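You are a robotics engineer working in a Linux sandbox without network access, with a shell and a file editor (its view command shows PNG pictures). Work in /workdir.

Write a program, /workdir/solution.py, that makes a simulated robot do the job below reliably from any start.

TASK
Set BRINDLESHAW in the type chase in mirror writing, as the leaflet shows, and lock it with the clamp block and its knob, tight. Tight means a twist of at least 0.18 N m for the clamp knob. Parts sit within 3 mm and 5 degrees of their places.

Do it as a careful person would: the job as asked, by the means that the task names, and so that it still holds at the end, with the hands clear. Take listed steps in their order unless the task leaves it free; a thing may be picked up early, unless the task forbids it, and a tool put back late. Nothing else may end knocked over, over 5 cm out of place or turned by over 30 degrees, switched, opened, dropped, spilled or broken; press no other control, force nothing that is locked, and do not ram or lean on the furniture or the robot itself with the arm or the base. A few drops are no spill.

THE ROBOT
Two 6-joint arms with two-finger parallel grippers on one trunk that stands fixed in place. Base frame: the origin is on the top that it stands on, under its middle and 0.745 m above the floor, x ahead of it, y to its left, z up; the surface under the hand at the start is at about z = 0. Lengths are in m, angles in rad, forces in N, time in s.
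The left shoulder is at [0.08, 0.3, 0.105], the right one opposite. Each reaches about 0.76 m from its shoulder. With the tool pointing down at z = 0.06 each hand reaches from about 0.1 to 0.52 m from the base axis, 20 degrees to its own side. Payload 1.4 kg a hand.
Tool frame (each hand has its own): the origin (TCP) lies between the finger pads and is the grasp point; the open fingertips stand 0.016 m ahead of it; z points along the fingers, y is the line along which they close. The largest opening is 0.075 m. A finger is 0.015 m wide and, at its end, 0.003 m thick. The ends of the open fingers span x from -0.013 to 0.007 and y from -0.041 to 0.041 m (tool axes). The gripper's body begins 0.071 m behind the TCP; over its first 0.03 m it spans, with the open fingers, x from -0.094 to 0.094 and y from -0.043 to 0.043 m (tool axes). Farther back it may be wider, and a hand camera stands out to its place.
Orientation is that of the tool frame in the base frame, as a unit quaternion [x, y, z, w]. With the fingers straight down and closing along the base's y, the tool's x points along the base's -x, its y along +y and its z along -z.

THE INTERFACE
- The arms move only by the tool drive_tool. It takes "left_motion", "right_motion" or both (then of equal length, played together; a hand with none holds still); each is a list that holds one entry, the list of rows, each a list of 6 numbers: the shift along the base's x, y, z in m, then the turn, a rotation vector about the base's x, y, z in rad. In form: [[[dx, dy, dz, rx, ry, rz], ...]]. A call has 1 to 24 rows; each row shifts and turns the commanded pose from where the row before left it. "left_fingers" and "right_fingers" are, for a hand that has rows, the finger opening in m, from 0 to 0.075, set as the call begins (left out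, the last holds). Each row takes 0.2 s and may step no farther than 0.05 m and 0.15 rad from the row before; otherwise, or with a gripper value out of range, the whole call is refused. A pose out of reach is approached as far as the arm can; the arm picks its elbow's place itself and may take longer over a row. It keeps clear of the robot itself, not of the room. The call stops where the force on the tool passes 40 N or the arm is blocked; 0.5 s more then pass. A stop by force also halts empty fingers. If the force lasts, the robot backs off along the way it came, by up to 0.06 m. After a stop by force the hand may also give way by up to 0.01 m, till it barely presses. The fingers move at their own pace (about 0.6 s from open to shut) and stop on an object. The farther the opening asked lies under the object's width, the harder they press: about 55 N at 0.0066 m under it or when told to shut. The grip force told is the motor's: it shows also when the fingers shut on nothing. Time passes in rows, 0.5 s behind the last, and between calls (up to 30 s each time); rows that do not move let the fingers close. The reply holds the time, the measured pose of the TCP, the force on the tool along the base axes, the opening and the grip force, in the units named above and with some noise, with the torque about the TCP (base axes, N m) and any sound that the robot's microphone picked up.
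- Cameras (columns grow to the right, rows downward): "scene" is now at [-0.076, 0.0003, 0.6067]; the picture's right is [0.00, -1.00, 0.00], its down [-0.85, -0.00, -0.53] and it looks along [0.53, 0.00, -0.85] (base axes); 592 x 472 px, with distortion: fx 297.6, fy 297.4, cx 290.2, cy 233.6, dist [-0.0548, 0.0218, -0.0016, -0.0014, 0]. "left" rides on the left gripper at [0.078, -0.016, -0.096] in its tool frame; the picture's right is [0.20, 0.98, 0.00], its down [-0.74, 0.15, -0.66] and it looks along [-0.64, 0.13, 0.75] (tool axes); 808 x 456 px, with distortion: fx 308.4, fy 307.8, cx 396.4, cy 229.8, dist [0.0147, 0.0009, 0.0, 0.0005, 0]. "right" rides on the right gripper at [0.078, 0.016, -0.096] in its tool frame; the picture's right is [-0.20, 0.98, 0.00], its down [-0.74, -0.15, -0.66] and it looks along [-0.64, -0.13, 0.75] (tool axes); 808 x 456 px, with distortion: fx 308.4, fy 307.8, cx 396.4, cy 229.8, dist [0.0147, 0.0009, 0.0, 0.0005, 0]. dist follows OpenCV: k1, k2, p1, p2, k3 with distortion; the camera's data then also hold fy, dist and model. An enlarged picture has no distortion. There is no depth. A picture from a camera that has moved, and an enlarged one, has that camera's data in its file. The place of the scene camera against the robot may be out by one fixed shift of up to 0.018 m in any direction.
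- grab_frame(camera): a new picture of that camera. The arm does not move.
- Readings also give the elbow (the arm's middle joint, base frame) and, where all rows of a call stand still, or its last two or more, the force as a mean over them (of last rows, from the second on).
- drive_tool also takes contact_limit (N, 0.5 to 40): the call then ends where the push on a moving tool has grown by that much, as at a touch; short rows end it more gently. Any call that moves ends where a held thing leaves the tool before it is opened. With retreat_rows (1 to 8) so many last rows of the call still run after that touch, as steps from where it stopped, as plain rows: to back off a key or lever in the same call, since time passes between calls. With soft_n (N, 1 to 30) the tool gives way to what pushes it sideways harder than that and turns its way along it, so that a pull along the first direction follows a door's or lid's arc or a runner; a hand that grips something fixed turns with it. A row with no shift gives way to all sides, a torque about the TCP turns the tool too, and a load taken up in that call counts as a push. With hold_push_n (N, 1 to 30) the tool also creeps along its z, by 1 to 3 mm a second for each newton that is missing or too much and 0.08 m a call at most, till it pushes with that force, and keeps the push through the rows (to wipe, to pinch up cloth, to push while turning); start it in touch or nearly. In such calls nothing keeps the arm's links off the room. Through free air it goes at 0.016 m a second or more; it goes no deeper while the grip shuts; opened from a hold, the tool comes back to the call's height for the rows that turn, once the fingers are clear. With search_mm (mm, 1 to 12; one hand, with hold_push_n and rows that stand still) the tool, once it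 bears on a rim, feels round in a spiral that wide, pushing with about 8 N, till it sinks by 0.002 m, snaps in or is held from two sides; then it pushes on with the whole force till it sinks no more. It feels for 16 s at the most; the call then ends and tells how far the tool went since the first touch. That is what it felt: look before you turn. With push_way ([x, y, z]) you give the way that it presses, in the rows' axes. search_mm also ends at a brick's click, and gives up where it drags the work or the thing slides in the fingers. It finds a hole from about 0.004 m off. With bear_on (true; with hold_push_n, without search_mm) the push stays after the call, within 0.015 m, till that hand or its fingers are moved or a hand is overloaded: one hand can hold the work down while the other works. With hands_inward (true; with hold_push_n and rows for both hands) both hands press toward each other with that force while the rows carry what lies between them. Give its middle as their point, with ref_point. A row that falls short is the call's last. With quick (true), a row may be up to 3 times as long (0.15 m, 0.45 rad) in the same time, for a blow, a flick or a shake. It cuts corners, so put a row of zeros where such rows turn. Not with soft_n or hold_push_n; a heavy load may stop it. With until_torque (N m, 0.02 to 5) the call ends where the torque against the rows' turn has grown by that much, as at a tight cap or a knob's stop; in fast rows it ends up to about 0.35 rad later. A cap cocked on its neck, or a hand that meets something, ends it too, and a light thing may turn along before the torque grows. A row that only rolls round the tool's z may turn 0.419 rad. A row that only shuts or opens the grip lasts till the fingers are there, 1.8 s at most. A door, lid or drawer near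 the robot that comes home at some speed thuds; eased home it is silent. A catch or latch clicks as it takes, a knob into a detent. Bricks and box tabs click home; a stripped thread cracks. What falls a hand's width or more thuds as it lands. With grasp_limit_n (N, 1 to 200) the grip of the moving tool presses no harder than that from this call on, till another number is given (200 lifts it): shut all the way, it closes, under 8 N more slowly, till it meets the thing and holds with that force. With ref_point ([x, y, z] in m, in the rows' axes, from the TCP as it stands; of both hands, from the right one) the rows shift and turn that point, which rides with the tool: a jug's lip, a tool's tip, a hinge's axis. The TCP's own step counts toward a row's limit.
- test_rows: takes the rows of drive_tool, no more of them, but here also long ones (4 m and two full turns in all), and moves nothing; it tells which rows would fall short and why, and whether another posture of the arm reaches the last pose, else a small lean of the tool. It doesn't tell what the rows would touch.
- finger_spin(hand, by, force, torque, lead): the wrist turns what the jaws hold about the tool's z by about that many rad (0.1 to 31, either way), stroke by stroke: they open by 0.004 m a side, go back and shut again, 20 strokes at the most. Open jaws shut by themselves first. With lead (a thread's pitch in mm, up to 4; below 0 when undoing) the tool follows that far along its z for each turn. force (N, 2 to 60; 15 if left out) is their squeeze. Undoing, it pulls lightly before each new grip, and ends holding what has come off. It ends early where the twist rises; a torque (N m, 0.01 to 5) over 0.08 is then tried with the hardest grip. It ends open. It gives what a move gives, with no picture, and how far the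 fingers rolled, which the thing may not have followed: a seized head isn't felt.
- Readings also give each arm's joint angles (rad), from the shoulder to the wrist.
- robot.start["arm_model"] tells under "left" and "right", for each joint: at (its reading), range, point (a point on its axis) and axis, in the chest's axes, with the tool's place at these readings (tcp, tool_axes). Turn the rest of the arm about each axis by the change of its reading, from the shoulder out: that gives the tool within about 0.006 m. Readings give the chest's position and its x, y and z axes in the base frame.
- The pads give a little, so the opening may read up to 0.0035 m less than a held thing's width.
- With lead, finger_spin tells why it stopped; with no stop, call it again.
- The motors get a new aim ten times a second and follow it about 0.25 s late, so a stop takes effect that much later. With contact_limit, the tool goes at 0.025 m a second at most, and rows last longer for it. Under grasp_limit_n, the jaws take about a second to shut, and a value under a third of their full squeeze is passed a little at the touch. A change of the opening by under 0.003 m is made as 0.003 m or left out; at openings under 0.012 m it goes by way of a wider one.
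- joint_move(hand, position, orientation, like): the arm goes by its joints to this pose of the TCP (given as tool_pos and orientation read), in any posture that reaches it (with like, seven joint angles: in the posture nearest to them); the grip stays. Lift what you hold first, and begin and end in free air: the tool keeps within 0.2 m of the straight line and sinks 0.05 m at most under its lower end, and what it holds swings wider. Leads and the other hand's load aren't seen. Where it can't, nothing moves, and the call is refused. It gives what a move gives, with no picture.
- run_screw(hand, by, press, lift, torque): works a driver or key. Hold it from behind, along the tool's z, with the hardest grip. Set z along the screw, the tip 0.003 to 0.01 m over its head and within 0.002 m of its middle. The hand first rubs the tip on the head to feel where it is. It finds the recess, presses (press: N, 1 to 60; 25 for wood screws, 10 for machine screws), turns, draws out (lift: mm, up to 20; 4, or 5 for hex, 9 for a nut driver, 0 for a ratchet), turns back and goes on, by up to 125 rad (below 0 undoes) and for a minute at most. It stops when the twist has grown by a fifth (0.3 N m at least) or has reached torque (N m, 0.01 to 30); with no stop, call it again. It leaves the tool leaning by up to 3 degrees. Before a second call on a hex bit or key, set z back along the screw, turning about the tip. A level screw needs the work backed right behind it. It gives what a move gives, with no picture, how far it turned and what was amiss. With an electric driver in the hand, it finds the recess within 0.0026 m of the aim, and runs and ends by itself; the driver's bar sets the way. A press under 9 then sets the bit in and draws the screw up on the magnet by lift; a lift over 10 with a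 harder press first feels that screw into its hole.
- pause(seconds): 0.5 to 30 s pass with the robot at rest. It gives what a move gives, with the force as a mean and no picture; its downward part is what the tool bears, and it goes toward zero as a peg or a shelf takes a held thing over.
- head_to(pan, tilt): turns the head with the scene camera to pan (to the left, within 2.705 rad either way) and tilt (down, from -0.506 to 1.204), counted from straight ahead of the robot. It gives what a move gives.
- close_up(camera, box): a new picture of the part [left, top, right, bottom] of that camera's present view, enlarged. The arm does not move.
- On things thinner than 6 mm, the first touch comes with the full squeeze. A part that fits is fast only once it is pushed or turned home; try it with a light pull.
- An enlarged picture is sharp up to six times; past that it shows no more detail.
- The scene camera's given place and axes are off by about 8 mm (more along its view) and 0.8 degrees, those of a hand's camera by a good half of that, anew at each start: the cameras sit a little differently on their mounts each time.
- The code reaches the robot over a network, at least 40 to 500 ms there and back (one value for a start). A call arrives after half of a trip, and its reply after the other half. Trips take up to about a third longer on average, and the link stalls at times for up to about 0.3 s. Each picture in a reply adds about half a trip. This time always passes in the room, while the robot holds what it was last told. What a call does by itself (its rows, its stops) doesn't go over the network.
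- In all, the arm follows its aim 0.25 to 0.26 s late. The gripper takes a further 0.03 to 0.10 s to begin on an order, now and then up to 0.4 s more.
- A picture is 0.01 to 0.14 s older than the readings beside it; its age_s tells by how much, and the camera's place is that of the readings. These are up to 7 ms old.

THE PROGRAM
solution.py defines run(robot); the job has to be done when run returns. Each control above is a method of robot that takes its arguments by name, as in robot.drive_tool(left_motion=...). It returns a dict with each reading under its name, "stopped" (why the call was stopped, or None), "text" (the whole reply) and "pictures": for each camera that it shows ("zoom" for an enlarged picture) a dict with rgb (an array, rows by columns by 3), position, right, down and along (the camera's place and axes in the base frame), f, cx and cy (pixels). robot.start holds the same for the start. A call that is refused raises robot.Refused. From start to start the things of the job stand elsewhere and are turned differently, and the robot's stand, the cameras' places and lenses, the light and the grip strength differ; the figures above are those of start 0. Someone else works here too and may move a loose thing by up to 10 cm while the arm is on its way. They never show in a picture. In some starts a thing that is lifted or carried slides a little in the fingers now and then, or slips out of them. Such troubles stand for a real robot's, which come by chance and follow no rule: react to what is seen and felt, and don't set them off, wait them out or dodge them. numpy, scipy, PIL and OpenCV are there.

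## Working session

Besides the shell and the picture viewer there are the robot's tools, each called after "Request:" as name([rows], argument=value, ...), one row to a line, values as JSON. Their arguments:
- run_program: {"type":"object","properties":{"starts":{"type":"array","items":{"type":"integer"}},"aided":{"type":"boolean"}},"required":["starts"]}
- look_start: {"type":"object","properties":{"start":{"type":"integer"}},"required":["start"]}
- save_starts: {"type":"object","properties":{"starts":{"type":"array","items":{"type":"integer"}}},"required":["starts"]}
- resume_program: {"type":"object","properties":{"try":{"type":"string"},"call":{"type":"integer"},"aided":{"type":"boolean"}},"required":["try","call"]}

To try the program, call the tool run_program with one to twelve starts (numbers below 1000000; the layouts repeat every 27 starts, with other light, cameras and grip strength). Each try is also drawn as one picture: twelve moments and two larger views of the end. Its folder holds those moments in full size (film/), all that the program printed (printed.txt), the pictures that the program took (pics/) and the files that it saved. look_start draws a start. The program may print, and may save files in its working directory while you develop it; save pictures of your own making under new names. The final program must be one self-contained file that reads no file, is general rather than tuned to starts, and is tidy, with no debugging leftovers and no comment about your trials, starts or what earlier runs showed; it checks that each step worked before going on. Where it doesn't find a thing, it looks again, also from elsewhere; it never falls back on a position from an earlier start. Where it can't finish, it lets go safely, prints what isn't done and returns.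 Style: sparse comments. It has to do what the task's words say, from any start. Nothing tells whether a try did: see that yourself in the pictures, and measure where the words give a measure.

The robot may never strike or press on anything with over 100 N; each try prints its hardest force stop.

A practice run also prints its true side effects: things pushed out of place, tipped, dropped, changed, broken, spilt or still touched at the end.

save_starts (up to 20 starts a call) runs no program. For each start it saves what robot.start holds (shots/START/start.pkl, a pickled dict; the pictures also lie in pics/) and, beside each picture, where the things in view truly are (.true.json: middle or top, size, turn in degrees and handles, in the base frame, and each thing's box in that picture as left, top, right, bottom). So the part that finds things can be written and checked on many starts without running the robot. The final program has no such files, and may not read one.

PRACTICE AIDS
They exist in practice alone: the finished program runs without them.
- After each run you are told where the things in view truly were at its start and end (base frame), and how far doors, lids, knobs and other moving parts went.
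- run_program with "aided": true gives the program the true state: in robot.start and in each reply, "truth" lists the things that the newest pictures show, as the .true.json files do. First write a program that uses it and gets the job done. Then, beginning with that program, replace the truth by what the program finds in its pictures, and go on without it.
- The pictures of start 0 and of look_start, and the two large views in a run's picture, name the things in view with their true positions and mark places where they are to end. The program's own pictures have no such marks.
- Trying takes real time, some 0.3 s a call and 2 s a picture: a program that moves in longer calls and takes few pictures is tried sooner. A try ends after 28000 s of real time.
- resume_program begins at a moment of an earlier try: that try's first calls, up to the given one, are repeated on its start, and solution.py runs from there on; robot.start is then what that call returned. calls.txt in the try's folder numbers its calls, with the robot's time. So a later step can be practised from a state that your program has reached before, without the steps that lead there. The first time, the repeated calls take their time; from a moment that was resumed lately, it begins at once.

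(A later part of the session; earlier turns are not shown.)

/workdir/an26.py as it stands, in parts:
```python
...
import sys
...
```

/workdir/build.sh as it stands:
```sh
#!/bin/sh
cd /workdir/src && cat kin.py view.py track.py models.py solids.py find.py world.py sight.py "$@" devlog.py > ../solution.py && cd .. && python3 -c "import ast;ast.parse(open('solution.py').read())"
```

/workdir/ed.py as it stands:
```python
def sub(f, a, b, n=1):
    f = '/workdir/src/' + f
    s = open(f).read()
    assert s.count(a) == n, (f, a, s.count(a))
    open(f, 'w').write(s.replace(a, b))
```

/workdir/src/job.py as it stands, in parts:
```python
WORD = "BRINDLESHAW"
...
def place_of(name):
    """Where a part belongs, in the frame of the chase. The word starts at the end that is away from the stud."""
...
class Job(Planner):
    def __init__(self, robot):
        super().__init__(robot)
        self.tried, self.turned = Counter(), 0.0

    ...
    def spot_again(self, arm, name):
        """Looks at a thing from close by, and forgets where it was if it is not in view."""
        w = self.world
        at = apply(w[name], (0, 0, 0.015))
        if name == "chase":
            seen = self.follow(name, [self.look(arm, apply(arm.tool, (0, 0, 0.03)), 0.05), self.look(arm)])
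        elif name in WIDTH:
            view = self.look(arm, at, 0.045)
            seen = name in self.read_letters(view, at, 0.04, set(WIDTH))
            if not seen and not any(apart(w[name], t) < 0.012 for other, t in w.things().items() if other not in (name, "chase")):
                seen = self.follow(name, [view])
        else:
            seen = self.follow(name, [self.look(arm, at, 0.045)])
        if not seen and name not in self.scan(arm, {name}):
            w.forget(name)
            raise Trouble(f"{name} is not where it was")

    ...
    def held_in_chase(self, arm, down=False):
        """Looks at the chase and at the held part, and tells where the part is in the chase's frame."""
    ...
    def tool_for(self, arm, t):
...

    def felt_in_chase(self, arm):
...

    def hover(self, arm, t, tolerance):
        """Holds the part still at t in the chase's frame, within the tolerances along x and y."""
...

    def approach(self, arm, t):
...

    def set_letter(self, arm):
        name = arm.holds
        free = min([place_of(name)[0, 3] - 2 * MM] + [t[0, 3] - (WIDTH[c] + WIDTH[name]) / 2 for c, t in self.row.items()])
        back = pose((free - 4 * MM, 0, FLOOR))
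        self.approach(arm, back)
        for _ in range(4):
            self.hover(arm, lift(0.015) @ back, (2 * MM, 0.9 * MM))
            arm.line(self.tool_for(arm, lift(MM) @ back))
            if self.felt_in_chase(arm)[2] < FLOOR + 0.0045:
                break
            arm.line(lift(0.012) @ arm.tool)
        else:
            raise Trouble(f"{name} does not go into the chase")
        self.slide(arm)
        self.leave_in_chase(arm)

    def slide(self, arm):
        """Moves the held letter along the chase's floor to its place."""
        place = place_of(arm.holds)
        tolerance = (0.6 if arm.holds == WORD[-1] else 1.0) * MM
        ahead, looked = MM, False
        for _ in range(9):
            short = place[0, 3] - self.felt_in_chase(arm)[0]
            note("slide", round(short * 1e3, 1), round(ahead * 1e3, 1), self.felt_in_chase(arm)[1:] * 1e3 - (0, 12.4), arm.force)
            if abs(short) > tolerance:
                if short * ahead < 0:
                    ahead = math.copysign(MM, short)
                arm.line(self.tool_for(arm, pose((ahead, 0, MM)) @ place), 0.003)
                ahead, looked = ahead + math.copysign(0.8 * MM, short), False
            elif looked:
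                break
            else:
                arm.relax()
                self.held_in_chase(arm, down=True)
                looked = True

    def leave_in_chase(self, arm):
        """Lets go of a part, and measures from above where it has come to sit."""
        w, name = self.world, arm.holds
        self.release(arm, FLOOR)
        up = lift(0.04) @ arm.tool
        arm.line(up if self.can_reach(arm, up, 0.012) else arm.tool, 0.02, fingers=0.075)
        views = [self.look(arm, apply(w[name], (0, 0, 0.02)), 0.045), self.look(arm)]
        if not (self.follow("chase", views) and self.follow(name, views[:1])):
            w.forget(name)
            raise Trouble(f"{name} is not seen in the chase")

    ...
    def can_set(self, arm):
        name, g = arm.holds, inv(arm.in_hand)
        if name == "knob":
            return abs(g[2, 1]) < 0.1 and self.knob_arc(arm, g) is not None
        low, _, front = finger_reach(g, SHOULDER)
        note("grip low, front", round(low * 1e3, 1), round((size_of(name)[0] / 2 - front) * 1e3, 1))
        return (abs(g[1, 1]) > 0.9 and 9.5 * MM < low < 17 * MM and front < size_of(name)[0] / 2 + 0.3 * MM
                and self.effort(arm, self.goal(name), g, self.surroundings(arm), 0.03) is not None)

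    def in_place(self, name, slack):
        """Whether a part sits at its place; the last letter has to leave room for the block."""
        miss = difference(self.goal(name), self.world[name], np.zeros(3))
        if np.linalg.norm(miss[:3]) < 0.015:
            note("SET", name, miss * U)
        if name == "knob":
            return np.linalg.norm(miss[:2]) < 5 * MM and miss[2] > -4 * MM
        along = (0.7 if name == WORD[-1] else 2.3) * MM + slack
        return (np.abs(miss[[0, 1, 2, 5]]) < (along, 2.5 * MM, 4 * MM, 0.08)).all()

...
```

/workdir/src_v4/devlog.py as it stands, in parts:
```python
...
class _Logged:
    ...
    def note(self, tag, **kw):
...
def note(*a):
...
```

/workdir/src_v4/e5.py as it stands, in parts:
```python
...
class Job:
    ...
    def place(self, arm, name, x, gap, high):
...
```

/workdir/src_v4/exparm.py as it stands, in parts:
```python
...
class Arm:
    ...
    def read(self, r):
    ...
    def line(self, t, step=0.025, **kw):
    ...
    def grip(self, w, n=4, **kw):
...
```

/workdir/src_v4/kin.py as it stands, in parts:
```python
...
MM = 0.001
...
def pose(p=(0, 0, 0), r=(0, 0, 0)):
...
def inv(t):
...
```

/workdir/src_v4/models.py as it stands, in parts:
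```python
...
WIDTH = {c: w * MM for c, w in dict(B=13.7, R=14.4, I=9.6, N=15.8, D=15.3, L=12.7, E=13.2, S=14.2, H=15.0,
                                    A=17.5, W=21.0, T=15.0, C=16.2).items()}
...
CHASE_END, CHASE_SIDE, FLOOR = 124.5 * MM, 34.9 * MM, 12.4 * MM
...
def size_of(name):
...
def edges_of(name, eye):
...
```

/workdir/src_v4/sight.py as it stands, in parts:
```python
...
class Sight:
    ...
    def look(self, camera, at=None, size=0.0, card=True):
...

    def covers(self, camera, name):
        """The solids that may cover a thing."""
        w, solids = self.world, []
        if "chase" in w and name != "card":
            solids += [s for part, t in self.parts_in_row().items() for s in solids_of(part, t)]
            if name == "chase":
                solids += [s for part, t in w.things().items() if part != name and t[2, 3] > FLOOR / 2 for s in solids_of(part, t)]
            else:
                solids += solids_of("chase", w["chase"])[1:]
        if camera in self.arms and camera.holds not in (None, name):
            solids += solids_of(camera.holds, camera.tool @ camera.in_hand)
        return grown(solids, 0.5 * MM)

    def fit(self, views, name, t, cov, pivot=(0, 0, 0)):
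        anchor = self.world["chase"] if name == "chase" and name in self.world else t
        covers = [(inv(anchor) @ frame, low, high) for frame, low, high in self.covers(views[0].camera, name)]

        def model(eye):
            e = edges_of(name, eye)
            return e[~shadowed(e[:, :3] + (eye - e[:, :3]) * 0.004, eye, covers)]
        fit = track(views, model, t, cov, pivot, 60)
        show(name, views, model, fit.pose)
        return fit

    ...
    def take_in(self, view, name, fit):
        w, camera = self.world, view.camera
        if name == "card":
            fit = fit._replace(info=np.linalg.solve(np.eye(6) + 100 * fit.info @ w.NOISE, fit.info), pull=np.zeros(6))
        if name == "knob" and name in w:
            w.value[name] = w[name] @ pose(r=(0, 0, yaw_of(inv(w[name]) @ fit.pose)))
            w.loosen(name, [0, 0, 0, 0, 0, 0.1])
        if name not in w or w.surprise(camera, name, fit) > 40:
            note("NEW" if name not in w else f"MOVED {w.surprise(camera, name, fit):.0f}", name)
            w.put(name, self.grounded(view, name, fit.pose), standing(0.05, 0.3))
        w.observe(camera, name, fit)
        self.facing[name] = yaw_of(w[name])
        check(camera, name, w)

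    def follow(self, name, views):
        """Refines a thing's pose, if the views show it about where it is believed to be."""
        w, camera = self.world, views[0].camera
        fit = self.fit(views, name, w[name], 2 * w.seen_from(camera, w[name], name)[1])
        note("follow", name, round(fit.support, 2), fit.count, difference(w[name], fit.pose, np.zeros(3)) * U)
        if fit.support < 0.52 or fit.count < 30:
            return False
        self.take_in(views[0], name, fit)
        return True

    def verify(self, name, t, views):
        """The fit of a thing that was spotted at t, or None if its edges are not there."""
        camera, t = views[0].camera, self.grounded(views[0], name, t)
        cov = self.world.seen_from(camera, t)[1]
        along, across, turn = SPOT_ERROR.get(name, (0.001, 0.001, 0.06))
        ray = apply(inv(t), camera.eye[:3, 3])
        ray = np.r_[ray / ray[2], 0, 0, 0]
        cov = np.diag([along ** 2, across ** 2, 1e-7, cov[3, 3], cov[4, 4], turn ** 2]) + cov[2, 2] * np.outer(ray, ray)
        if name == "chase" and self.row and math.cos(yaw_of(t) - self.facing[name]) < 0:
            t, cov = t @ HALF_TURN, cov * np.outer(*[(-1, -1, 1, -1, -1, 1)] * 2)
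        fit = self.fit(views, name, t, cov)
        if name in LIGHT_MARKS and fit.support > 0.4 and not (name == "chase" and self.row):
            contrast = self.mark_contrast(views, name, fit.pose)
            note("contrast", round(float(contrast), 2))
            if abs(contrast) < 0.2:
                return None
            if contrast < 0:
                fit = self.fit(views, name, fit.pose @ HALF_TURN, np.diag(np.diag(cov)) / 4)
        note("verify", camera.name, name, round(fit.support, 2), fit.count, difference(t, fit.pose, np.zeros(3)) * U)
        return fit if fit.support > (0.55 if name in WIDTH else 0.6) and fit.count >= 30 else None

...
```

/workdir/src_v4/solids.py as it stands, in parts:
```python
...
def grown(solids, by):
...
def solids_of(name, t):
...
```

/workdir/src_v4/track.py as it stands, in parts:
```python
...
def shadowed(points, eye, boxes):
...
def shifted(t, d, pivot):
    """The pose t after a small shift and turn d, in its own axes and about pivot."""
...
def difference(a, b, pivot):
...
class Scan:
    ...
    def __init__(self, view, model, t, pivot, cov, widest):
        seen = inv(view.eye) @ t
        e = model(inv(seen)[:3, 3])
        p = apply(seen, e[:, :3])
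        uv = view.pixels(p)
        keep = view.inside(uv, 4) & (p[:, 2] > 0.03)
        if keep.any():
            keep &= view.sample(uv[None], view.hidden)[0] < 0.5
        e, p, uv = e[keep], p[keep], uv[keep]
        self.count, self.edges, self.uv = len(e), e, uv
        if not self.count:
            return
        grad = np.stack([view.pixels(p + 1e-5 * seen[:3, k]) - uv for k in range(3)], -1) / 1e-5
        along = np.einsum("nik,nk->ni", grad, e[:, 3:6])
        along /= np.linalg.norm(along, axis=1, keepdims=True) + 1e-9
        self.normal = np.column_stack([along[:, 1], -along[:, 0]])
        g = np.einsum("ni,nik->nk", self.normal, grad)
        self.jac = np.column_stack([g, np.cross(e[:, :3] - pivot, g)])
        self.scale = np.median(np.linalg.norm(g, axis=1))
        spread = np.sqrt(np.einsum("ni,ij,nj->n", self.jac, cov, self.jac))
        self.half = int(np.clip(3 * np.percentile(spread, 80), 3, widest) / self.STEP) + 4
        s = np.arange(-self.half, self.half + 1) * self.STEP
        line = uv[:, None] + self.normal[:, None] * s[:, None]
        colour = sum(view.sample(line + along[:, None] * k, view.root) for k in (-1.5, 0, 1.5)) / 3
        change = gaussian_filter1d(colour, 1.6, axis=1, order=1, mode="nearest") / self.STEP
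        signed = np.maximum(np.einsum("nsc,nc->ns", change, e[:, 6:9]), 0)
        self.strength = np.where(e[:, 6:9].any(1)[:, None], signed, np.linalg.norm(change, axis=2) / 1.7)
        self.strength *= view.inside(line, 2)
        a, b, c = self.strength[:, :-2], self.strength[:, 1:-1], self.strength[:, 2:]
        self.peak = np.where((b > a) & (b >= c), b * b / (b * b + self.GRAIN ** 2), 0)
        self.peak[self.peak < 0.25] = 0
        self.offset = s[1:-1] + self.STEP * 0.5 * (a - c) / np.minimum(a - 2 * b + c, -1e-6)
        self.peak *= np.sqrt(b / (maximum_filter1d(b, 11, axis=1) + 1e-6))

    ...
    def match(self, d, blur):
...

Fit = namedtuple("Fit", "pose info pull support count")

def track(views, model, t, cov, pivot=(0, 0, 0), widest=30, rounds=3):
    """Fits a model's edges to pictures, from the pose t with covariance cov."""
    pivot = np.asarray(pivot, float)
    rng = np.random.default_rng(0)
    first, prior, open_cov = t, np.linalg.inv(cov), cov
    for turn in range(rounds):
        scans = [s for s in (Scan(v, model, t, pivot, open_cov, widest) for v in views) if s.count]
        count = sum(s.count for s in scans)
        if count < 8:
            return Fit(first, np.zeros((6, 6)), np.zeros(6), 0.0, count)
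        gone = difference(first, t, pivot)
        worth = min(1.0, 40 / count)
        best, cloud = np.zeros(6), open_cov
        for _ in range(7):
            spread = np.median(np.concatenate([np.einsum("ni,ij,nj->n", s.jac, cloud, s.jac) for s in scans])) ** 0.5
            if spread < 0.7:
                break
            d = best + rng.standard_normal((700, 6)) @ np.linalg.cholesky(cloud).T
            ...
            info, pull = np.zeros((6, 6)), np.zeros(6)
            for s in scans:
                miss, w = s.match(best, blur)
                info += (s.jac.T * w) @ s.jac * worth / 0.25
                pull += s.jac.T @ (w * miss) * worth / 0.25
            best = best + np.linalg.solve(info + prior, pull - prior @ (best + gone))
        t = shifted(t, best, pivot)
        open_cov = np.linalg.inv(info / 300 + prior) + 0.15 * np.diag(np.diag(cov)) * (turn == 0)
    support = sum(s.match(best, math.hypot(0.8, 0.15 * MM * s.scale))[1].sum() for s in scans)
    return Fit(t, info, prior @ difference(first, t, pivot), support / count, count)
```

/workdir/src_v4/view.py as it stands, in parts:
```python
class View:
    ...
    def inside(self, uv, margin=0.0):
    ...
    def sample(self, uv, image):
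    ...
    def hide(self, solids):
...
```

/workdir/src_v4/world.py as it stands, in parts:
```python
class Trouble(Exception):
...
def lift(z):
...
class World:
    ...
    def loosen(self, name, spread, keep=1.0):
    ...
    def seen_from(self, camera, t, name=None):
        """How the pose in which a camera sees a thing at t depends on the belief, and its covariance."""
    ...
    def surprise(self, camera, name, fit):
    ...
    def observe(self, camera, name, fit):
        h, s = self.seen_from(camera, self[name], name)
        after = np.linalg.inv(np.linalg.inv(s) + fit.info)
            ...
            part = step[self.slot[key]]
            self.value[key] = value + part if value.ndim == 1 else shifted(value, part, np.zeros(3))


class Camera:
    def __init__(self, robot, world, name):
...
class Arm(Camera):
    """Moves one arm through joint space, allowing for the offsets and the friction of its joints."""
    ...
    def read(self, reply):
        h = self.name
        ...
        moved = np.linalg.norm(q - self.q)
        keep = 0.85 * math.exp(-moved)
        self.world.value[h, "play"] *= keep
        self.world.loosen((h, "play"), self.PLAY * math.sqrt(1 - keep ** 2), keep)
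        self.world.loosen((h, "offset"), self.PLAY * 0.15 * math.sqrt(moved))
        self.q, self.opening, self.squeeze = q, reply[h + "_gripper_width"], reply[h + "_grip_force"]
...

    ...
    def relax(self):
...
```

```bash
cd /workdir && python3 - <<'E'
from ed import sub
sub('track.py','np.percentile(spread, 80)','np.percentile(spread, 97)')
sub('track.py','''        self.strength *= view.inside(line, 2)
        a, b, c = self.strength[:, :-2], self.strength[:, 1:-1], self.strength[:, 2:]
        self.peak = np.where((b > a) & (b >= c), b * b / (b * b + self.GRAIN ** 2), 0)
''','''        shown = view.inside(line, 2) & (view.sample(line, view.hidden) < 0.5)
        a, b, c = strength[:, :-2], strength[:, 1:-1], strength[:, 2:]
        self.peak = np.where((b > a) & (b >= c) & shown[:, 1:-1], b * b / (b * b + self.GRAIN ** 2), 0)
''')
sub('track.py','self.strength = np.where(','strength = np.where(')
sub('track.py','self.count, self.edges, self.uv = len(e), e, uv','self.count, self.crosswise = len(e), np.abs(e[:, 3]) < 0.9')
sub('track.py','Fit = namedtuple("Fit", "pose info pull support count")','''# Support is the share of the edges that were found; ends is that share of those which cross the model's x.
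Fit = namedtuple("Fit", "pose info pull support ends count")''')
sub('track.py','np.zeros(6), 0.0, count)','np.zeros(6), 0.0, 0.0, count)')
sub('track.py','''    support = sum(s.match(best, math.hypot(0.8, 0.15 * MM * s.scale))[1].sum() for s in scans)
    return Fit(t, info, prior @ difference(first, t, pivot), support / count, count)''','''    found = np.concatenate([s.match(best, math.hypot(0.8, 0.15 * MM * s.scale))[1] for s in scans])
    ends = found[np.concatenate([s.crosswise for s in scans])]
    return Fit(t, info, prior @ difference(first, t, pivot), found.mean(), ends.sum() / max(len(ends), 8), count)''')

sub('sight.py','''    def covers(self, camera, name):
        """The solids that may cover a thing."""
''','''    def covers(self, name):
        """The solids that may cover a thing."""
''')
sub('sight.py','''        if camera in self.arms and camera.holds not in (None, name):
            solids += solids_of(camera.holds, camera.tool @ camera.in_hand)
''','')
sub('sight.py','''    def fit(self, views, name, t, cov, pivot=(0, 0, 0)):
        anchor = self.world["chase"] if name == "chase" and name in self.world else t
        covers = [(inv(anchor) @ frame, low, high) for frame, low, high in self.covers(views[0].camera, name)]

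        def model(eye):
            e = edges_of(name, eye)
            return e[~shadowed(e[:, :3] + (eye - e[:, :3]) * 0.004, eye, covers)]
''','''    def fit(self, views, name, t, cov, pivot=(0, 0, 0), sides_only=False):
        anchor = self.world["chase"] if name == "chase" and name in self.world else t
        covers = [(inv(anchor) @ frame, low, high) for frame, low, high in self.covers(name)]
        for arm in self.arms:
            for view in views * (arm.holds not in (None, name)):
                view.hide(grown(solids_of(arm.holds, arm.tool @ arm.in_hand), MM))

        def model(eye):
            e = edges_of(name, eye)
            e = e[np.abs(e[:, 3]) > 0.999] if sides_only else e
            return e[~shadowed(e[:, :3] + (eye - e[:, :3]) * 0.004, eye, covers)]
''')
sub('sight.py','''            note("NEW" if name not in w else f"MOVED {w.surprise(camera, name, fit):.0f}", name)
''','''            note("NEW" if name not in w else f"MOVED {w.surprise(camera, name, fit):.0f}", name)
            if name in w and camera in self.arms:
                w.loosen((camera.name, "offset"), 0.2 * Arm.OFFSET[1])
''')
sub('sight.py','''    def follow(self, name, views):
        """Refines a thing's pose, if the views show it about where it is believed to be."""
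        w, camera = self.world, views[0].camera
        fit = self.fit(views, name, w[name], 2 * w.seen_from(camera, w[name], name)[1])
        note("follow", name, round(fit.support, 2), fit.count, difference(w[name], fit.pose, np.zeros(3)) * U)
''','''    def follow(self, name, views, slack=0.0):
        """Refines a thing's pose, if the views show it about where it is believed to be, or within slack along its x."""
        w, camera = self.world, views[0].camera
        cov = 2 * w.seen_from(camera, w[name], name)[1] + np.diag([slack ** 2, 0, 0, 0, 0, 0])
        fit = self.fit(views, name, w[name], cov)
        note("follow", name, round(fit.support, 2), round(fit.ends, 2), fit.count, difference(w[name], fit.pose, np.zeros(3)) * U)
        if name == "chase" and fit.ends < 0.42:
            fit = self.fit(views, name, w[name], cov, sides_only=True)
            note("SIDES ONLY", round(fit.support, 2))
''')
sub('sight.py','''        note("verify", camera.name, name, round(fit.support, 2), fit.count, difference(t, fit.pose, np.zeros(3)) * U)
        return fit if fit.support > (0.55 if name in WIDTH else 0.6) and fit.count >= 30 else None''','''        note("verify", camera.name, name, round(fit.support, 2), round(fit.ends, 2), fit.count, difference(t, fit.pose, np.zeros(3)) * U)
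        return fit if fit.support > (0.55 if name in WIDTH else 0.6) and fit.ends > 0.42 and fit.count >= 30 else None''')
sub('job.py','''0.05), self.look(arm)])
        elif''','''0.05), self.look(arm)], 0.005)
        elif''')

sub('world.py','''            self.value[key] = value + part if value.ndim == 1 else shifted(value, part, np.zeros(3))
''','''            self.value[key] = value + part if value.ndim == 1 else shifted(value, part, np.zeros(3))
            if value.ndim == 1:
                self.loosen(key, 0.1 * np.abs(part))
''')
sub('world.py','keep = 0.85 * math.exp(-moved)','keep = 0.92 * math.exp(-moved)')
sub('world.py','self.PLAY * 0.15 * math.sqrt(moved)','self.PLAY * 0.2 * math.sqrt(moved)')

sub('job.py','front < size_of(name)[0] / 2 + 0.3 * MM','front < size_of(name)[0] / 2 + 1.2 * MM')
E
grep -n "SET\|TROUBLE" runs/018_start1/notes.txt | head -70
```

```text
167:110 SET B [-2.1  0.1  0.8 -0.4 -0.1  0.2]
219:152 SET R [-0.4  0.4  0.4 -0.1 -0.2  0.4]
248:173 TROUBLE I cannot be set from here
257:193 TROUBLE I is not where it was
322:283 SET I [-2.3  0.2  0.6 -0.0 -0.3 -0.5]
366:320 SET N [-2.4 -0.0  1.1 -0.0 -0.0  0.4]
417:360 SET D [-2.4 -0.2  1.1 -0.0 -0.1  0.5]
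437:384 TROUBLE L is not where it was
448:435 TROUBLE L is not where it was
471:510 TROUBLE L is not where it was
482:559 TROUBLE L lies elsewhere
505:589 TROUBLE L is not where it was
535:662 TROUBLE L lies elsewhere
559:693 TROUBLE L is not where it was
568:741 TROUBLE L lies elsewhere
```

```bash
cd /workdir && python3 an26.py runs/018_; sed -n 140,168p runs/018_start1/notes.txt; sed -n 335,367p runs/018_start1/notes.txt
```

```text
_start1  B-0.3 R-0.9 I-1.6 N-1.6 D-1.8 L --  E --  S --  H --  A --  W --  b --  k --  knob z 0
_start6  B-8.3 R-8.9 I-8.0 N-7.2 D-7.8 L --  E --  S --  H --  A --  W --  b --  k --  knob z 0
87 IN CHASE [-7.9 -2.4 14.8] [-0.3  0.3 -0.4]
88 settle [-0.5 -0.1 -0.4] [ 1.8  0.7 -2.2  0.1  5.2 -2.1]
90 held B 1 0.76 64 [-0.1  0.0  0.1  0.1 -0.0  0.0]
90 follow chase 0.84 260 [ 0.0  0.3  0.1  0.2  0.2 -0.1]
90    truth chase [14.9  1.9 -0.2  1.0] 
90 IN CHASE [-6.8 -0.0 14.8] [ 1.2 -0.3  1.2]
91 slide 5.7 1.0 [-0.6  0.5] [-0.2 -0.7  1.1]
92 slide 1.8 1.8 [-1.3 -0.1] [-3.6 -1.0 -1.3]
93 slide 1.3 2.6 [-0.5 -0.0] [-2.3 -1.7 -1.2]
94 slide -0.2 3.4 [-0.8 -0.3] [-3.0 -2.3 -0.3]
97 held B 1 0.78 44 [-0.4 -0.1  0.2 -0.2  0.2  0.1]
97 follow chase 0.8 257 [ 1.2 -0.0  0.5  0.4  0.2 -0.2]
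97    truth chase [15.0  2.1 -0.2  1.0] 
97 IN CHASE [-1.7 -0.1 -0.2] [ 1.2 -0.8  0.2]
97 slide 1.7 3.4 [-0.1 -0.2] [ 1.2 -0.8  0.2]
98 slide 0.8 4.2 [-0.6 -0.5] [-2.0  0.4 -0.3]
101 held B 1 0.77 44 [-0.2  0.0  0.1 -0.0 -0.0 -0.0]
101 follow chase 0.81 256 [ 0.3  0.1 -0.1  0.2  0.2 -0.1]
101    truth chase [15.0  2.1 -0.2  1.0] 
101 IN CHASE [-1.8  0.0 -0.2] [0.4 0.6 0.6]
101 slide 1.8 4.2 [ 0.0 -0.2] [0.4 0.6 0.6]
102 slide -1.4 5.0 [-0.9 -0.0] [-2.1 -1.3 -1.8]
103 slide 3.2 -1.8 [ 0.6 -0.0] [ 2.6  1.0 -0.3]
110 follow chase 0.8 238 [ 0.2  0.5 -0.6  0.0  0.1 -0.2]
110    truth chase [14.9  2.1 -0.2  1.0] 
110 follow B 0.78 85 [-1.2  0.4  0.8  0.2  0.1  0.1]
110    truth B [14.9  3.2  0.5  0.2] 
110 SET B [-2.1  0.1  0.8 -0.4 -0.1  0.2]
110 direct R left 0.6 [0.0 2.8 0.0]
294    truth N [-3.6 16.3  0.0  0.3] 
295 settle [-0.4 -0.3  0.1] [ 1.0 -0.4  0.5 -1.4 -0.6  0.9]
296 follow N 0.83 98 [ 0.2 -0.6  0.0 -0.3 -0.2 -0.0]
296    truth N [-3.6 16.3  0.1  0.3] 
297 at grasp [ 0.2 -0.8 -0.9  0.1 -0.1 -0.1]
298 gripped 0.02 53.1
300 held N 1 0.77 70 [ 1.1 -0.4 -0.1 -0.7 -0.6 -0.4]
300 grip low, front 12.2 2.2
300 route right 0 19 0.025
303 follow chase 0.81 311 [ 0.7  2.2 -0.1  0.4  0.0  0.0]
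303    truth chase [15.3  2.4 -0.8  0.9] 
304 held N 1 0.7 69 [-0.1 -0.1 -0.1 -0.2  0.2  0.1]
304 grip low, front 12.2 2.6
305 settle [-2.2  0.2 -0.8] [-5.8  2.0 -5.2 -1.8 -3.5 -6.2]
306 settle [-0.7  0.3  0.4] [-2.8 -0.8  2.8 -5.2 -2.0 -1.2]
308 held N 1 0.79 68 [-0.5  0.1  0.1  0.1  0.6  0.1]
308 follow chase 0.77 286 [0.6 0.7 0.4 0.3 0.1 0.0]
308    truth chase [15.3  2.4 -0.8  0.9] 
308 IN CHASE [-7.8 -0.3 15.2] [-0.7 -0.2  0.2]
309 slide 6.9 1.0 [-0.7 -0.1] [0.7 0.9 2.1]
310 slide 1.5 1.8 [-1.1 -0.1] [-2.9 -1.3 -1.2]
311 slide -0.0 2.6 [-0.3  1.0] [-2.6 -1.6 -0.8]
314 held N 1 0.78 48 [ 0.3 -0.0 -0.0  0.1 -0.5 -0.2]
314 follow chase 0.74 282 [ 0.8  0.0  0.4  0.6  0.2 -0.4]
314    truth chase [15.3  2.5 -0.8  0.9] 
314 IN CHASE [-0.4 -0.1  0.7] [ 1.5  1.6 -0.4]
314 slide 0.4 2.6 [-0.1  0.7] [ 1.5  1.6 -0.4]
320 follow chase 0.79 288 [ 0.2  0.3 -0.3  0.3  0.2  0.1]
320    truth chase [15.3  2.5 -0.8  0.9] 
320 follow N 0.78 81 [-2.3  0.1  0.9 -0.1 -0.1  0.2]
320    truth N [14.8  3.4  0.6  0.3] 
320 SET N [-2.4 -0.0  1.1 -0.0 -0.0  0.4]
320 direct D right 0.82 [0.0 2.8 0.0]
```

```bash
cd /workdir && python3 - <<'E'
from ed import sub
s=open('src/job.py').read()
i=s.index('    def set_letter(self, arm):'); j=s.index('    def leave_in_chase')
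s=s[:i]+'''    def set_letter(self, arm):
        name = arm.holds
        free = min([place_of(name)[0, 3] - 2 * MM] + [t[0, 3] - (WIDTH[c] + WIDTH[name]) / 2 for c, t in self.row.items()])
        self.approach(arm, pose((free, 0, FLOOR)))
        for gap in (4 * MM, 6 * MM, 9 * MM, 12 * MM):
            back = pose((free - gap, 0, FLOOR))
            self.hover(arm, lift(0.015) @ back, (2 * MM, 0.9 * MM))
            arm.line(self.tool_for(arm, lift(MM) @ back))
            if self.felt_in_chase(arm)[2] < FLOOR + 0.0045:
                break
            arm.line(lift(0.012) @ arm.tool)
        else:
            raise Trouble(f"{name} does not go into the chase")
        # A held letter is judged a little off, by an amount that goes with the arm and the way round of the grip.
        manner = arm, arm.in_hand[0, 0] > 0
        self.slide(arm, pose((-self.misjudged[manner], 0, 0)) @ place_of(name))
        felt = self.felt_in_chase(arm)[0] + self.misjudged[manner]
        self.leave_in_chase(arm)
        self.misjudged[manner] += 0.6 * np.clip((inv(self.world["chase"]) @ self.world[name])[0, 3] - felt, -3 * MM, 3 * MM)
        note("misjudged", round(self.misjudged[manner] * 1e3, 1))

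    def slide(self, arm, place):
        """Moves the held letter along the chase's floor to a place, pushing the row ahead of it if need be."""
        early, late = (-0.6 * MM, 0.6 * MM) if arm.holds == WORD[-1] else (-2.5 * MM, MM)
        ahead, way, looked = MM, 1, False
        for _ in range(16):
            short = place[0, 3] - self.felt_in_chase(arm)[0]
            note("slide", round(short * 1e3, 1), round(ahead * 1e3, 1), self.felt_in_chase(arm)[1:] * 1e3 - (0, 12.4), arm.force)
            if not early < short < late:
                if short * way < 0:
                    ahead, way = ahead / 2 - way * MM / 2, -way
                arm.line(self.tool_for(arm, pose((ahead, 0, MM)) @ place), 0.003)
                ahead, looked = ahead + way * 0.8 * MM, False
            elif looked:
                break
            else:
                arm.relax()
                self.held_in_chase(arm, down=True)
                looked = True

'''+s[j:]
open('src/job.py','w').write(s)
sub('job.py','self.tried, self.turned = Counter(), 0.0','self.tried, self.misjudged, self.turned = Counter(), Counter(), 0.0')
sub('job.py','else 2.3) * MM + slack','else 3.3) * MM + slack')
E
./build.sh plan.py job.py
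```

```text
(no output)
```

Request:
run_program(starts=[1,6,2,5], aided=true)

```text
start 1: the program ran to its end; ended at 1183 s after 713 calls; force stops 0; side effects: none; picture: runs/019_start1/film.png
truly, at the start (base frame, m): type chase middle [0.231, -0.091, 0.02], turned 1.0 degrees; letter b type middle [0.206, -0.336, 0.016], turned -99.0 degrees; letter r type middle [0.361, 0.171, 0.016], turned -70.0 degrees; letter i type middle [0.285, 0.223, 0.016], turned -70.0 degrees; letter n type middle [0.214, -0.287, 0.016], turned -99.0 degrees; letter d type middle [0.267, -0.295, 0.016], turned -99.0 degrees; letter l type middle [0.26, -0.344, 0.016], turned -99.0 degrees; letter e type middle [0.31, 0.312, 0.016], turned -70.0 degrees; letter s type middle [0.275, -0.246, 0.016], turned -99.0 degrees; letter h type middle [0.344, 0.218, 0.016], turned -70.0 degrees; letter a type middle [0.268, 0.27, 0.016], turned -70.0 degrees; letter w type middle [0.302, 0.176, 0.016], turned -70.0 degrees; clamp block middle [0.132, 0.071, 0.011], turned 114.0 degrees; clamp knob middle [0.317, 0.02, 0.009], turned -156.0 degrees; letter t type middle [0.327, 0.265, 0.016], turned -70.0 degrees; left type tray middle [0.31, 0.232, 0.006], turned -70.0 degrees
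truly, at the end (base frame, m): type chase middle [0.231, -0.091, 0.02], turned 1.0 degrees; letter b type middle [0.337, -0.089, 0.024], turned 1.0 degrees; letter r type middle [0.323, -0.089, 0.024], turned 1.0 degrees; letter i type middle [0.311, -0.09, 0.024], turned 1.0 degrees; letter n type middle [0.298, -0.09, 0.024], turned 1.0 degrees; letter d type middle [0.283, -0.09, 0.024], turned 1.0 degrees; letter l type middle [0.269, -0.091, 0.024], turned 1.0 degrees; letter e type middle [0.255, -0.091, 0.024], turned 2.0 degrees; letter s type middle [0.241, -0.091, 0.024], turned 2.0 degrees; letter h type middle [0.227, -0.091, 0.024], turned 2.0 degrees; letter a type middle [0.21, -0.092, 0.024], turned 3.0 degrees; letter w type middle [0.191, -0.092, 0.024], turned 2.0 degrees; clamp block middle [0.15, -0.093, 0.022], turned 1.0 degrees; clamp knob middle [0.135, -0.094, 0.042], turned -60.0 degrees; letter c type middle [0.252, -0.394, 0.016], turned -99.0 degrees; right type tray middle [0.237, -0.316, 0.006], turned -99.0 degrees
BRINDLESHAW is set and the knob is tight.
real seconds 1032 cpu 58 calls 713 troubles at []

start 6: the program ran to its end; ended at 3374 s after 2001 calls; force stops 0; side effects: none; picture: runs/019_start6/film.png
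truly, at the start (base frame, m): type chase middle [0.209, -0.102, 0.02], turned -144.0 degrees; letter b type middle [0.301, -0.458, 0.016], turned -85.0 degrees; letter r type middle [0.292, 0.098, 0.016], turned -101.0 degrees; letter i type middle [0.254, 0.182, 0.016], turned -101.0 degrees; letter n type middle [0.297, -0.408, 0.016], turned -85.0 degrees; letter d type middle [0.351, -0.403, 0.016], turned -85.0 degrees; letter l type middle [0.355, -0.453, 0.016], turned -85.0 degrees; letter e type middle [0.322, 0.245, 0.016], turned -101.0 degrees; letter s type middle [0.346, -0.354, 0.016], turned -85.0 degrees; letter h type middle [0.302, 0.147, 0.016], turned -101.0 degrees; letter a type middle [0.264, 0.231, 0.016], turned -101.0 degrees; letter w type middle [0.244, 0.133, 0.016], turned -101.0 degrees; clamp block middle [0.165, 0.065, 0.011], turned 100.0 degrees; clamp knob middle [0.113, -0.427, 0.009], turned -96.0 degrees; letter t type middle [0.312, 0.196, 0.016], turned -101.0 degrees; right type tray middle [0.326, -0.431, 0.006], turned -85.0 degrees
truly, at the end (base frame, m): type chase middle [0.208, -0.103, 0.02], turned -144.0 degrees; letter b type middle [0.123, -0.165, 0.024], turned -144.0 degrees; letter r type middle [0.134, -0.156, 0.024], turned -144.0 degrees; letter i type middle [0.144, -0.149, 0.024], turned -144.0 degrees; letter n type middle [0.154, -0.142, 0.024], turned -144.0 degrees; letter d type middle [0.167, -0.133, 0.024], turned -144.0 degrees; letter l type middle [0.178, -0.125, 0.024], turned -144.0 degrees; letter e type middle [0.188, -0.117, 0.024], turned -144.0 degrees; letter s type middle [0.2, -0.109, 0.024], turned -144.0 degrees; letter h type middle [0.211, -0.1, 0.024], turned -144.0 degrees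; letter a type middle [0.225, -0.091, 0.024], turned -145.0 degrees; letter w type middle [0.241, -0.079, 0.024], turned -145.0 degrees; clamp block middle [0.085, 0.119, 0.011], turned 150.0 degrees; clamp knob middle [0.113, -0.427, 0.009], turned -96.0 degrees; right type tray middle [0.326, -0.431, 0.006], turned -85.0 degrees; letter c type middle [0.359, -0.503, 0.016], turned -85.0 degrees
Not done: block, knob (no place to put block down).
real seconds 2416 cpu 221 calls 2001 troubles at [355, 597, 890, 1280, 1538, 1841, 1947, 1981, 1982, 1983, 1984, 1985, 1986, 1987, 1988]

start 2: the program ran to its end; ended at 2002 s after 1317 calls; force stops 0; side effects: none; picture: runs/019_start2/film.png
truly, at the start (base frame, m): type chase middle [0.326, -0.223, 0.02], turned 61.0 degrees; letter b type middle [0.146, -0.568, 0.016], turned -51.0 degrees; letter r type middle [0.356, -0.018, 0.016], turned -86.0 degrees; letter i type middle [0.297, 0.054, 0.016], turned -86.0 degrees; letter n type middle [0.115, -0.529, 0.016], turned -51.0 degrees; letter d type middle [0.157, -0.495, 0.016], turned -51.0 degrees; letter l type middle [0.188, -0.534, 0.016], turned -51.0 degrees; letter e type middle [0.346, 0.132, 0.016], turned -86.0 degrees; letter s type middle [0.126, -0.456, 0.016], turned -51.0 degrees; letter h type middle [0.352, 0.032, 0.016], turned -86.0 degrees; letter a type middle [0.294, 0.104, 0.016], turned -86.0 degrees; letter w type middle [0.3, 0.004, 0.016], turned -86.0 degrees; clamp block middle [0.139, -0.247, 0.011], turned 60.0 degrees; clamp knob middle [0.326, -0.439, 0.009], turned 116.0 degrees; leaflet middle [0.569, -0.267, 0.133], turned -98.0 degrees; letter t type middle [0.349, 0.082, 0.016], turned -86.0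 degrees
truly, at the end (base frame, m): type chase middle [0.326, -0.223, 0.02], turned 61.0 degrees; letter b type middle [0.377, -0.13, 0.024], turned 61.0 degrees; letter r type middle [0.371, -0.143, 0.024], turned 61.0 degrees; letter i type middle [0.364, -0.153, 0.024], turned 61.0 degrees; letter n type middle [0.358, -0.164, 0.024], turned 61.0 degrees; letter d type middle [0.351, -0.178, 0.024], turned 61.0 degrees; letter l type middle [0.344, -0.19, 0.024], turned 61.0 degrees; letter e type middle [0.338, -0.202, 0.024], turned 61.0 degrees; letter s type middle [0.331, -0.214, 0.024], turned 61.0 degrees; letter h type middle [0.324, -0.227, 0.024], turned 61.0 degrees; letter a type middle [0.22, -0.178, 0.011], turned -22.0 degrees; letter w type middle [0.3, 0.004, 0.016], turned -86.0 degrees; clamp block middle [0.139, -0.247, 0.011], turned 60.0 degrees; clamp knob middle [0.326, -0.439, 0.009], turned 116.0 degrees; right type tray middle [0.152, -0.532, 0.006], turned -51.0 degrees; letter c type middle [0.22, -0.574, 0.016], turned -51.0 degrees
Not done: A, W, block, knob (not found: A).
real seconds 1410 cpu 138 calls 1317 troubles at [574, 819, 1064, 1308]

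start 5: the program ran to its end; ended at 1030 s after 677 calls; force stops 0; side effects: none; picture: runs/019_start5/film.png
truly, at the start (base frame, m): type chase middle [0.169, 0.123, 0.02], turned -134.0 degrees; letter b type middle [0.25, -0.183, 0.016], turned -67.0 degrees; letter r type middle [0.376, 0.343, 0.016], turned -92.0 degrees; letter i type middle [0.325, 0.42, 0.016], turned -92.0 degrees; letter n type middle [0.231, -0.137, 0.016], turned -67.0 degrees; letter d type middle [0.281, -0.116, 0.016], turned -67.0 degrees; letter l type middle [0.3, -0.162, 0.016], turned -67.0 degrees; letter e type middle [0.381, 0.493, 0.016], turned -92.0 degrees; letter s type middle [0.261, -0.07, 0.016], turned -67.0 degrees; letter h type middle [0.378, 0.393, 0.016], turned -92.0 degrees; letter a type middle [0.327, 0.47, 0.016], turned -92.0 degrees; letter w type middle [0.323, 0.37, 0.016], turned -92.0 degrees; clamp block middle [0.343, 0.056, 0.011], turned -63.0 degrees; clamp knob middle [0.173, 0.292, 0.009], turned -5.0 degrees; letter c type middle [0.32, -0.208, 0.016], turned -67.0 degrees; left type tray middle [0.352, 0.419, 0.006], turned -92.0 degrees
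truly, at the end (base frame, m): type chase middle [0.169, 0.123, 0.02], turned -134.0 degrees; letter b type middle [0.096, 0.047, 0.024], turned -134.0 degrees; letter r type middle [0.105, 0.058, 0.024], turned -134.0 degrees; letter i type middle [0.114, 0.066, 0.024], turned -134.0 degrees; letter n type middle [0.123, 0.075, 0.024], turned -134.0 degrees; letter d type middle [0.134, 0.086, 0.024], turned -134.0 degrees; letter l type middle [0.143, 0.097, 0.024], turned -134.0 degrees; letter e type middle [0.152, 0.106, 0.024], turned -134.0 degrees; letter s type middle [0.162, 0.116, 0.024], turned -134.0 degrees; letter h type middle [0.172, 0.127, 0.024], turned -134.0 degrees; letter a type middle [0.184, 0.138, 0.024], turned -134.0 degrees; letter w type middle [0.197, 0.152, 0.024], turned -134.0 degrees; clamp block middle [0.226, 0.181, 0.022], turned -134.0 degrees; clamp knob middle [0.237, 0.193, 0.042], turned 20.0 degrees; left type tray middle [0.352, 0.419, 0.006], turned -92.0 degrees; letter t type middle [0.38, 0.443, 0.016], turned -92.0 degrees
BRINDLESHAW is set and the knob is tight.
real seconds 964 cpu 64 calls 677 troubles at [535]
```

```bash
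cd /workdir && python3 an26.py runs/019_; for s in 1 6 2 5; do echo == $s; grep -E "TROUBLE|STOPPED|MOVED|WRONG|SET|SIDES|relay|misjudged" runs/019_start$s/notes.txt | cut -c1-90 | awk '{printf "%s | ", $0} END {print ""}' | sed 's/  */ /g' | cut -c1-3800; done
```

```text
_start1  B-0.3 R+0.1 I+0.4 N+0.4 D+1.2 L+1.5 E+0.8 S+0.8 H+1.7 A+1.2 W+1.8 b+1.4 k+1.5 knob z 33
_start2  B-0.2 R-0.1 I+0.0 N+0.5 D+0.7 L+1.1 E+1.0 S+1.1 H+1.2 A --  W --  b --  k --  knob z 0
_start5  B-0.9 R-0.7 I-0.4 N-0.1 D+0.2 L+0.3 E+0.8 S+0.7 H+0.7 A+1.0 W+1.5 b+1.1 k-0.1 knob z 33
_start6  B-1.1 R-0.9 I-0.8 N-0.0 D+0.0 L+0.7 E+1.2 S+0.8 H+1.5 A+1.4 W+1.0 b --  k --  knob z 0
== 1
104 misjudged -1.1 | 104 SET B [-1.4 0.0 0.3 -0.4 0.1 -0.1] | 139 misjudged -0.9 | 139 SET R [-2.0 0.1 0.3 -0.1 -0.0 1.2] | 193 misjudged -1.1 | 193 SET I [-1.3 -0.4 0.3 -0.0 0.1 -1.3] | 232 misjudged -1.2 | 232 SET N [-1.0 -0.5 0.8 -0.1 0.1 -0.0] | 265 misjudged -1.7 | 265 SET D [ 0.2 -0.3 0.5 -0.0 -0.0 -0.0] | 316 misjudged -1.6 | 316 SET L [-0.8 -0.4 1.2 -0.2 0.1 -0.3] | 345 SIDES ONLY 0.75 | 355 SIDES ONLY 0.68 | 361 misjudged -1.5 | 361 SET E [-3.0 -0.4 0.9 -0.1 0.0 0.2] | 406 misjudged -1.9 | 406 SET S [-1.4 -0.2 1.2 -0.2 -0.0 -0.4] | 440 misjudged -1.4 | 440 SET H [-1.0 0.2 1.1 -0.2 -0.2 0.1] | 477 misjudged -1.1 | 477 SET A [ 0.2 -0.2 1.0 -0.1 0.1 0.5] | 518 misjudged -1.6 | 518 SET W [-0.4 -0.1 1.2 -0.2 -0.4 1.0] | 549 SET block [ 0.7 0.0 1.4 -0.2 0.0 0.0] | 588 STOPPED stopped in row 8 (right hand): the torque grew by the amount asked; the comman | 591 SET knob [ 0.0 0.3 6.5 -0.1 0.0 88.7] | 
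== 6
204 relay B right 0.3 [0.0 3.1 0.0] 1.03 [ 220.0 -180.0] | 264 misjudged -0.5 | 264 SET B [ 0.2 0.1 -0.2 0.2 0.1 0.2] | 298 misjudged -0.6 | 298 SET R [ 0.1 -0.3 -0.1 0.2 -0.0 0.0] | 355 TROUBLE I is not seen in the chase | 592 SET I [ 0.8 -2.0 9.4 0.1 0.4 0.3] | 597 TROUBLE I is not where it was | 831 SET I [ 1.2 -2.2 9.5 0.2 0.4 0.3] | 846 MOVED 64 chase | 890 TROUBLE I is not seen in the chase | 1129 SET I [-4.1 -0.3 -0.4 0.2 0.1 -0.4] | 1163 misjudged -0.2 | 1163 SET I [ 0.0 -0.4 0.2 0.0 -0.4 -0.2] | 1205 misjudged 0.5 | 1205 SET N [ 0.0 -0.3 0.2 0.3 -0.0 -0.2] | 1230 SIDES ONLY 0.73 | 1233 SIDES ONLY 0.72 | 1244 misjudged -0.3 | 1244 SET D [-0.0 -0.2 0.4 0.5 -0.1 -0.2] | 1260 SIDES ONLY 0.77 | 1265 SIDES ONLY 0.81 | 1270 SIDES ONLY 0.81 | 1274 SIDES ONLY 0.8 | 1280 TROUBLE L is not seen in the chase | 1357 SET L [-3.7 -4.7 -0.1 0.2 -0.0 -1.4] | 1375 SIDES ONLY 0.76 | 1378 SIDES ONLY 0.74 | 1383 SIDES ONLY 0.78 | 1389 misjudged 0.0 | 1389 SET L [-0.3 0.2 0.1 0.6 -0.1 -0.0] | 1429 SIDES ONLY 0.78 | 1435 misjudged -0.5 | 1435 SET E [ 0.4 -0.2 0.4 0.7 -0.0 0.0] | 1468 SIDES ONLY 0.77 | 1474 misjudged -0.3 | 1474 SET S [ 0.2 -0.3 0.3 0.8 -0.0 -0.3] | 1538 TROUBLE H is not seen in the chase | 1619 SET H [-1.9 -1.2 0.2 0.6 -0.2 0.5] | 1663 misjudged -0.3 | 1663 SET A [ 0.7 -0.1 0.4 0.6 0.1 0.1] | 1720 misjudged 0.4 | 1720 SET W [-0.2 -0.1 0.6 0.5 0.2 -1.3] | 1841 TROUBLE the block does not go over the stud | 1947 TROUBLE the block does not go over the stud | 1981 TROUBLE no place to put block down | 1982 TROUBLE no place to put block down | 1983 TROUBLE no place to put block down | 1984 TROUBLE no place to put block down | 1985 TROUBLE no place to put block down | 1986 TROUBLE no place to put block down | 1987 TROUBLE no place to put block down | 1988 TROUBLE no place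 to put block down | 1990 STOPPED stopped in row 12 (left hand): the force on the tool changed by as much as wa | 
== 2
94 misjudged -1.0 | 94 SET B [-0.1 0.3 1.0 -0.4 -0.3 -0.1] | 94 relay R left 0.63 [ 2.2 -2.2 -0.0] 0.95 [ 260.0 -100.0] | 151 misjudged -1.0 | 151 SET R [-0.9 -0.1 1.1 -0.4 -0.3 -0.4] | 151 relay I left 0.3 [0.0 3.1 0.0] 0.89 [ 260.0 -100.0] | 235 misjudged -1.2 | 235 SET I [-0.6 0.5 1.4 -0.5 -0.7 -0.9] | 263 SIDES ONLY 0.87 | 273 misjudged -1.1 | 273 SET N [-0.2 0.1 1.2 -0.6 -0.4 -0.2] | 314 misjudged -1.5 | 314 SET D [ 0.1 0.2 1.0 -0.6 -0.3 -0.0] | 352 misjudged -1.1 | 352 SET L [-0.3 0.1 1.2 -0.6 -0.3 -1.0] | 352 relay E left 0.3 [0.0 3.1 0.0] 1.08 [ 280.0 -100.0] | 431 misjudged -0.5 | 431 SET E [ 0.0 0.3 1.2 -0.6 -0.2 -0.8] | 431 relay S right 0.3 [2.2 2.2 0.0] 0.68 [ 280.0 -160.0] | 485 misjudged -1.1 | 485 SET S [-0.8 0.2 1.1 -0.8 -0.4 -0.5] | 485 relay H left 0.3 [0.0 3.1 0.0] 1.79 [ 280.0 -120.0] | 543 misjudged -0.9 | 543 SET H [-0.6 0.1 1.1 -0.7 -0.3 -0.3] | 543 relay A left 0.3 [0.0 3.1 0.0] 1.56 [ 240.0 -140.0] | 574 STOPPED stopped in row 6 (right hand): the held thing left the tool; the commanded pos | 574 TROUBLE stopped in row 6 (right hand): the held thing left the tool; the commanded pos | 819 TROUBLE not found: A | 1064 TROUBLE not found: A | 1308 TROUBLE not found: A | 
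== 5
57 MOVED 106 D | 57 MOVED 51 B | 107 misjudged 0.1 | 107 SET B [ 0.5 0.3 0.2 0.1 -0.1 -0.2] | 147 misjudged -0.4 | 147 SET R [-1.4 0.4 0.4 0.6 -0.0 1.5] | 178 misjudged 0.5 | 178 SET I [ 1.0 0.1 0.5 0.6 -0.1 -0.1] | 214 misjudged 1.0 | 214 SET N [0.6 0.4 0.3 0.6 0.1 0.1] | 247 misjudged 0.8 | 247 SET D [-1.0 0.5 0.3 0.6 0.1 0.1] | 302 misjudged 1.8 | 302 SET L [ 0.2 -0.0 0.4 0.6 -0.0 -0.3] | 342 misjudged -0.5 | 342 SET E [ 0.7 -0.1 0.5 0.6 -0.1 -0.0] | 378 misjudged 1.3 | 378 SET S [-0.5 0.5 0.1 0.6 -0.0 -1.0] | 414 misjudged 0.2 | 414 SET H [1.2 0.0 0.5 0.7 0.0 0.5] | 444 misjudged -0.2 | 444 SET A [0.2 0.3 0.7 0.6 0.1 0.4] | 484 misjudged 0.2 | 484 SET W [ 0.8 -0.2 0.6 0.6 0.1 0.0] | 525 SET block [ 0.4 -0.2 0.7 0.6 -0.3 -0.0] | 531 MOVED 45 knob | 535 STOPPED left hand out of reach, approached as far as the arm can [ 45.1 24.6 62.7 -6 | 535 TROUBLE left hand out of reach, approached as far as the arm can | 567 SET knob [ 1.2 0.8 6.2 0.5 -0.2 55.1] | 
```

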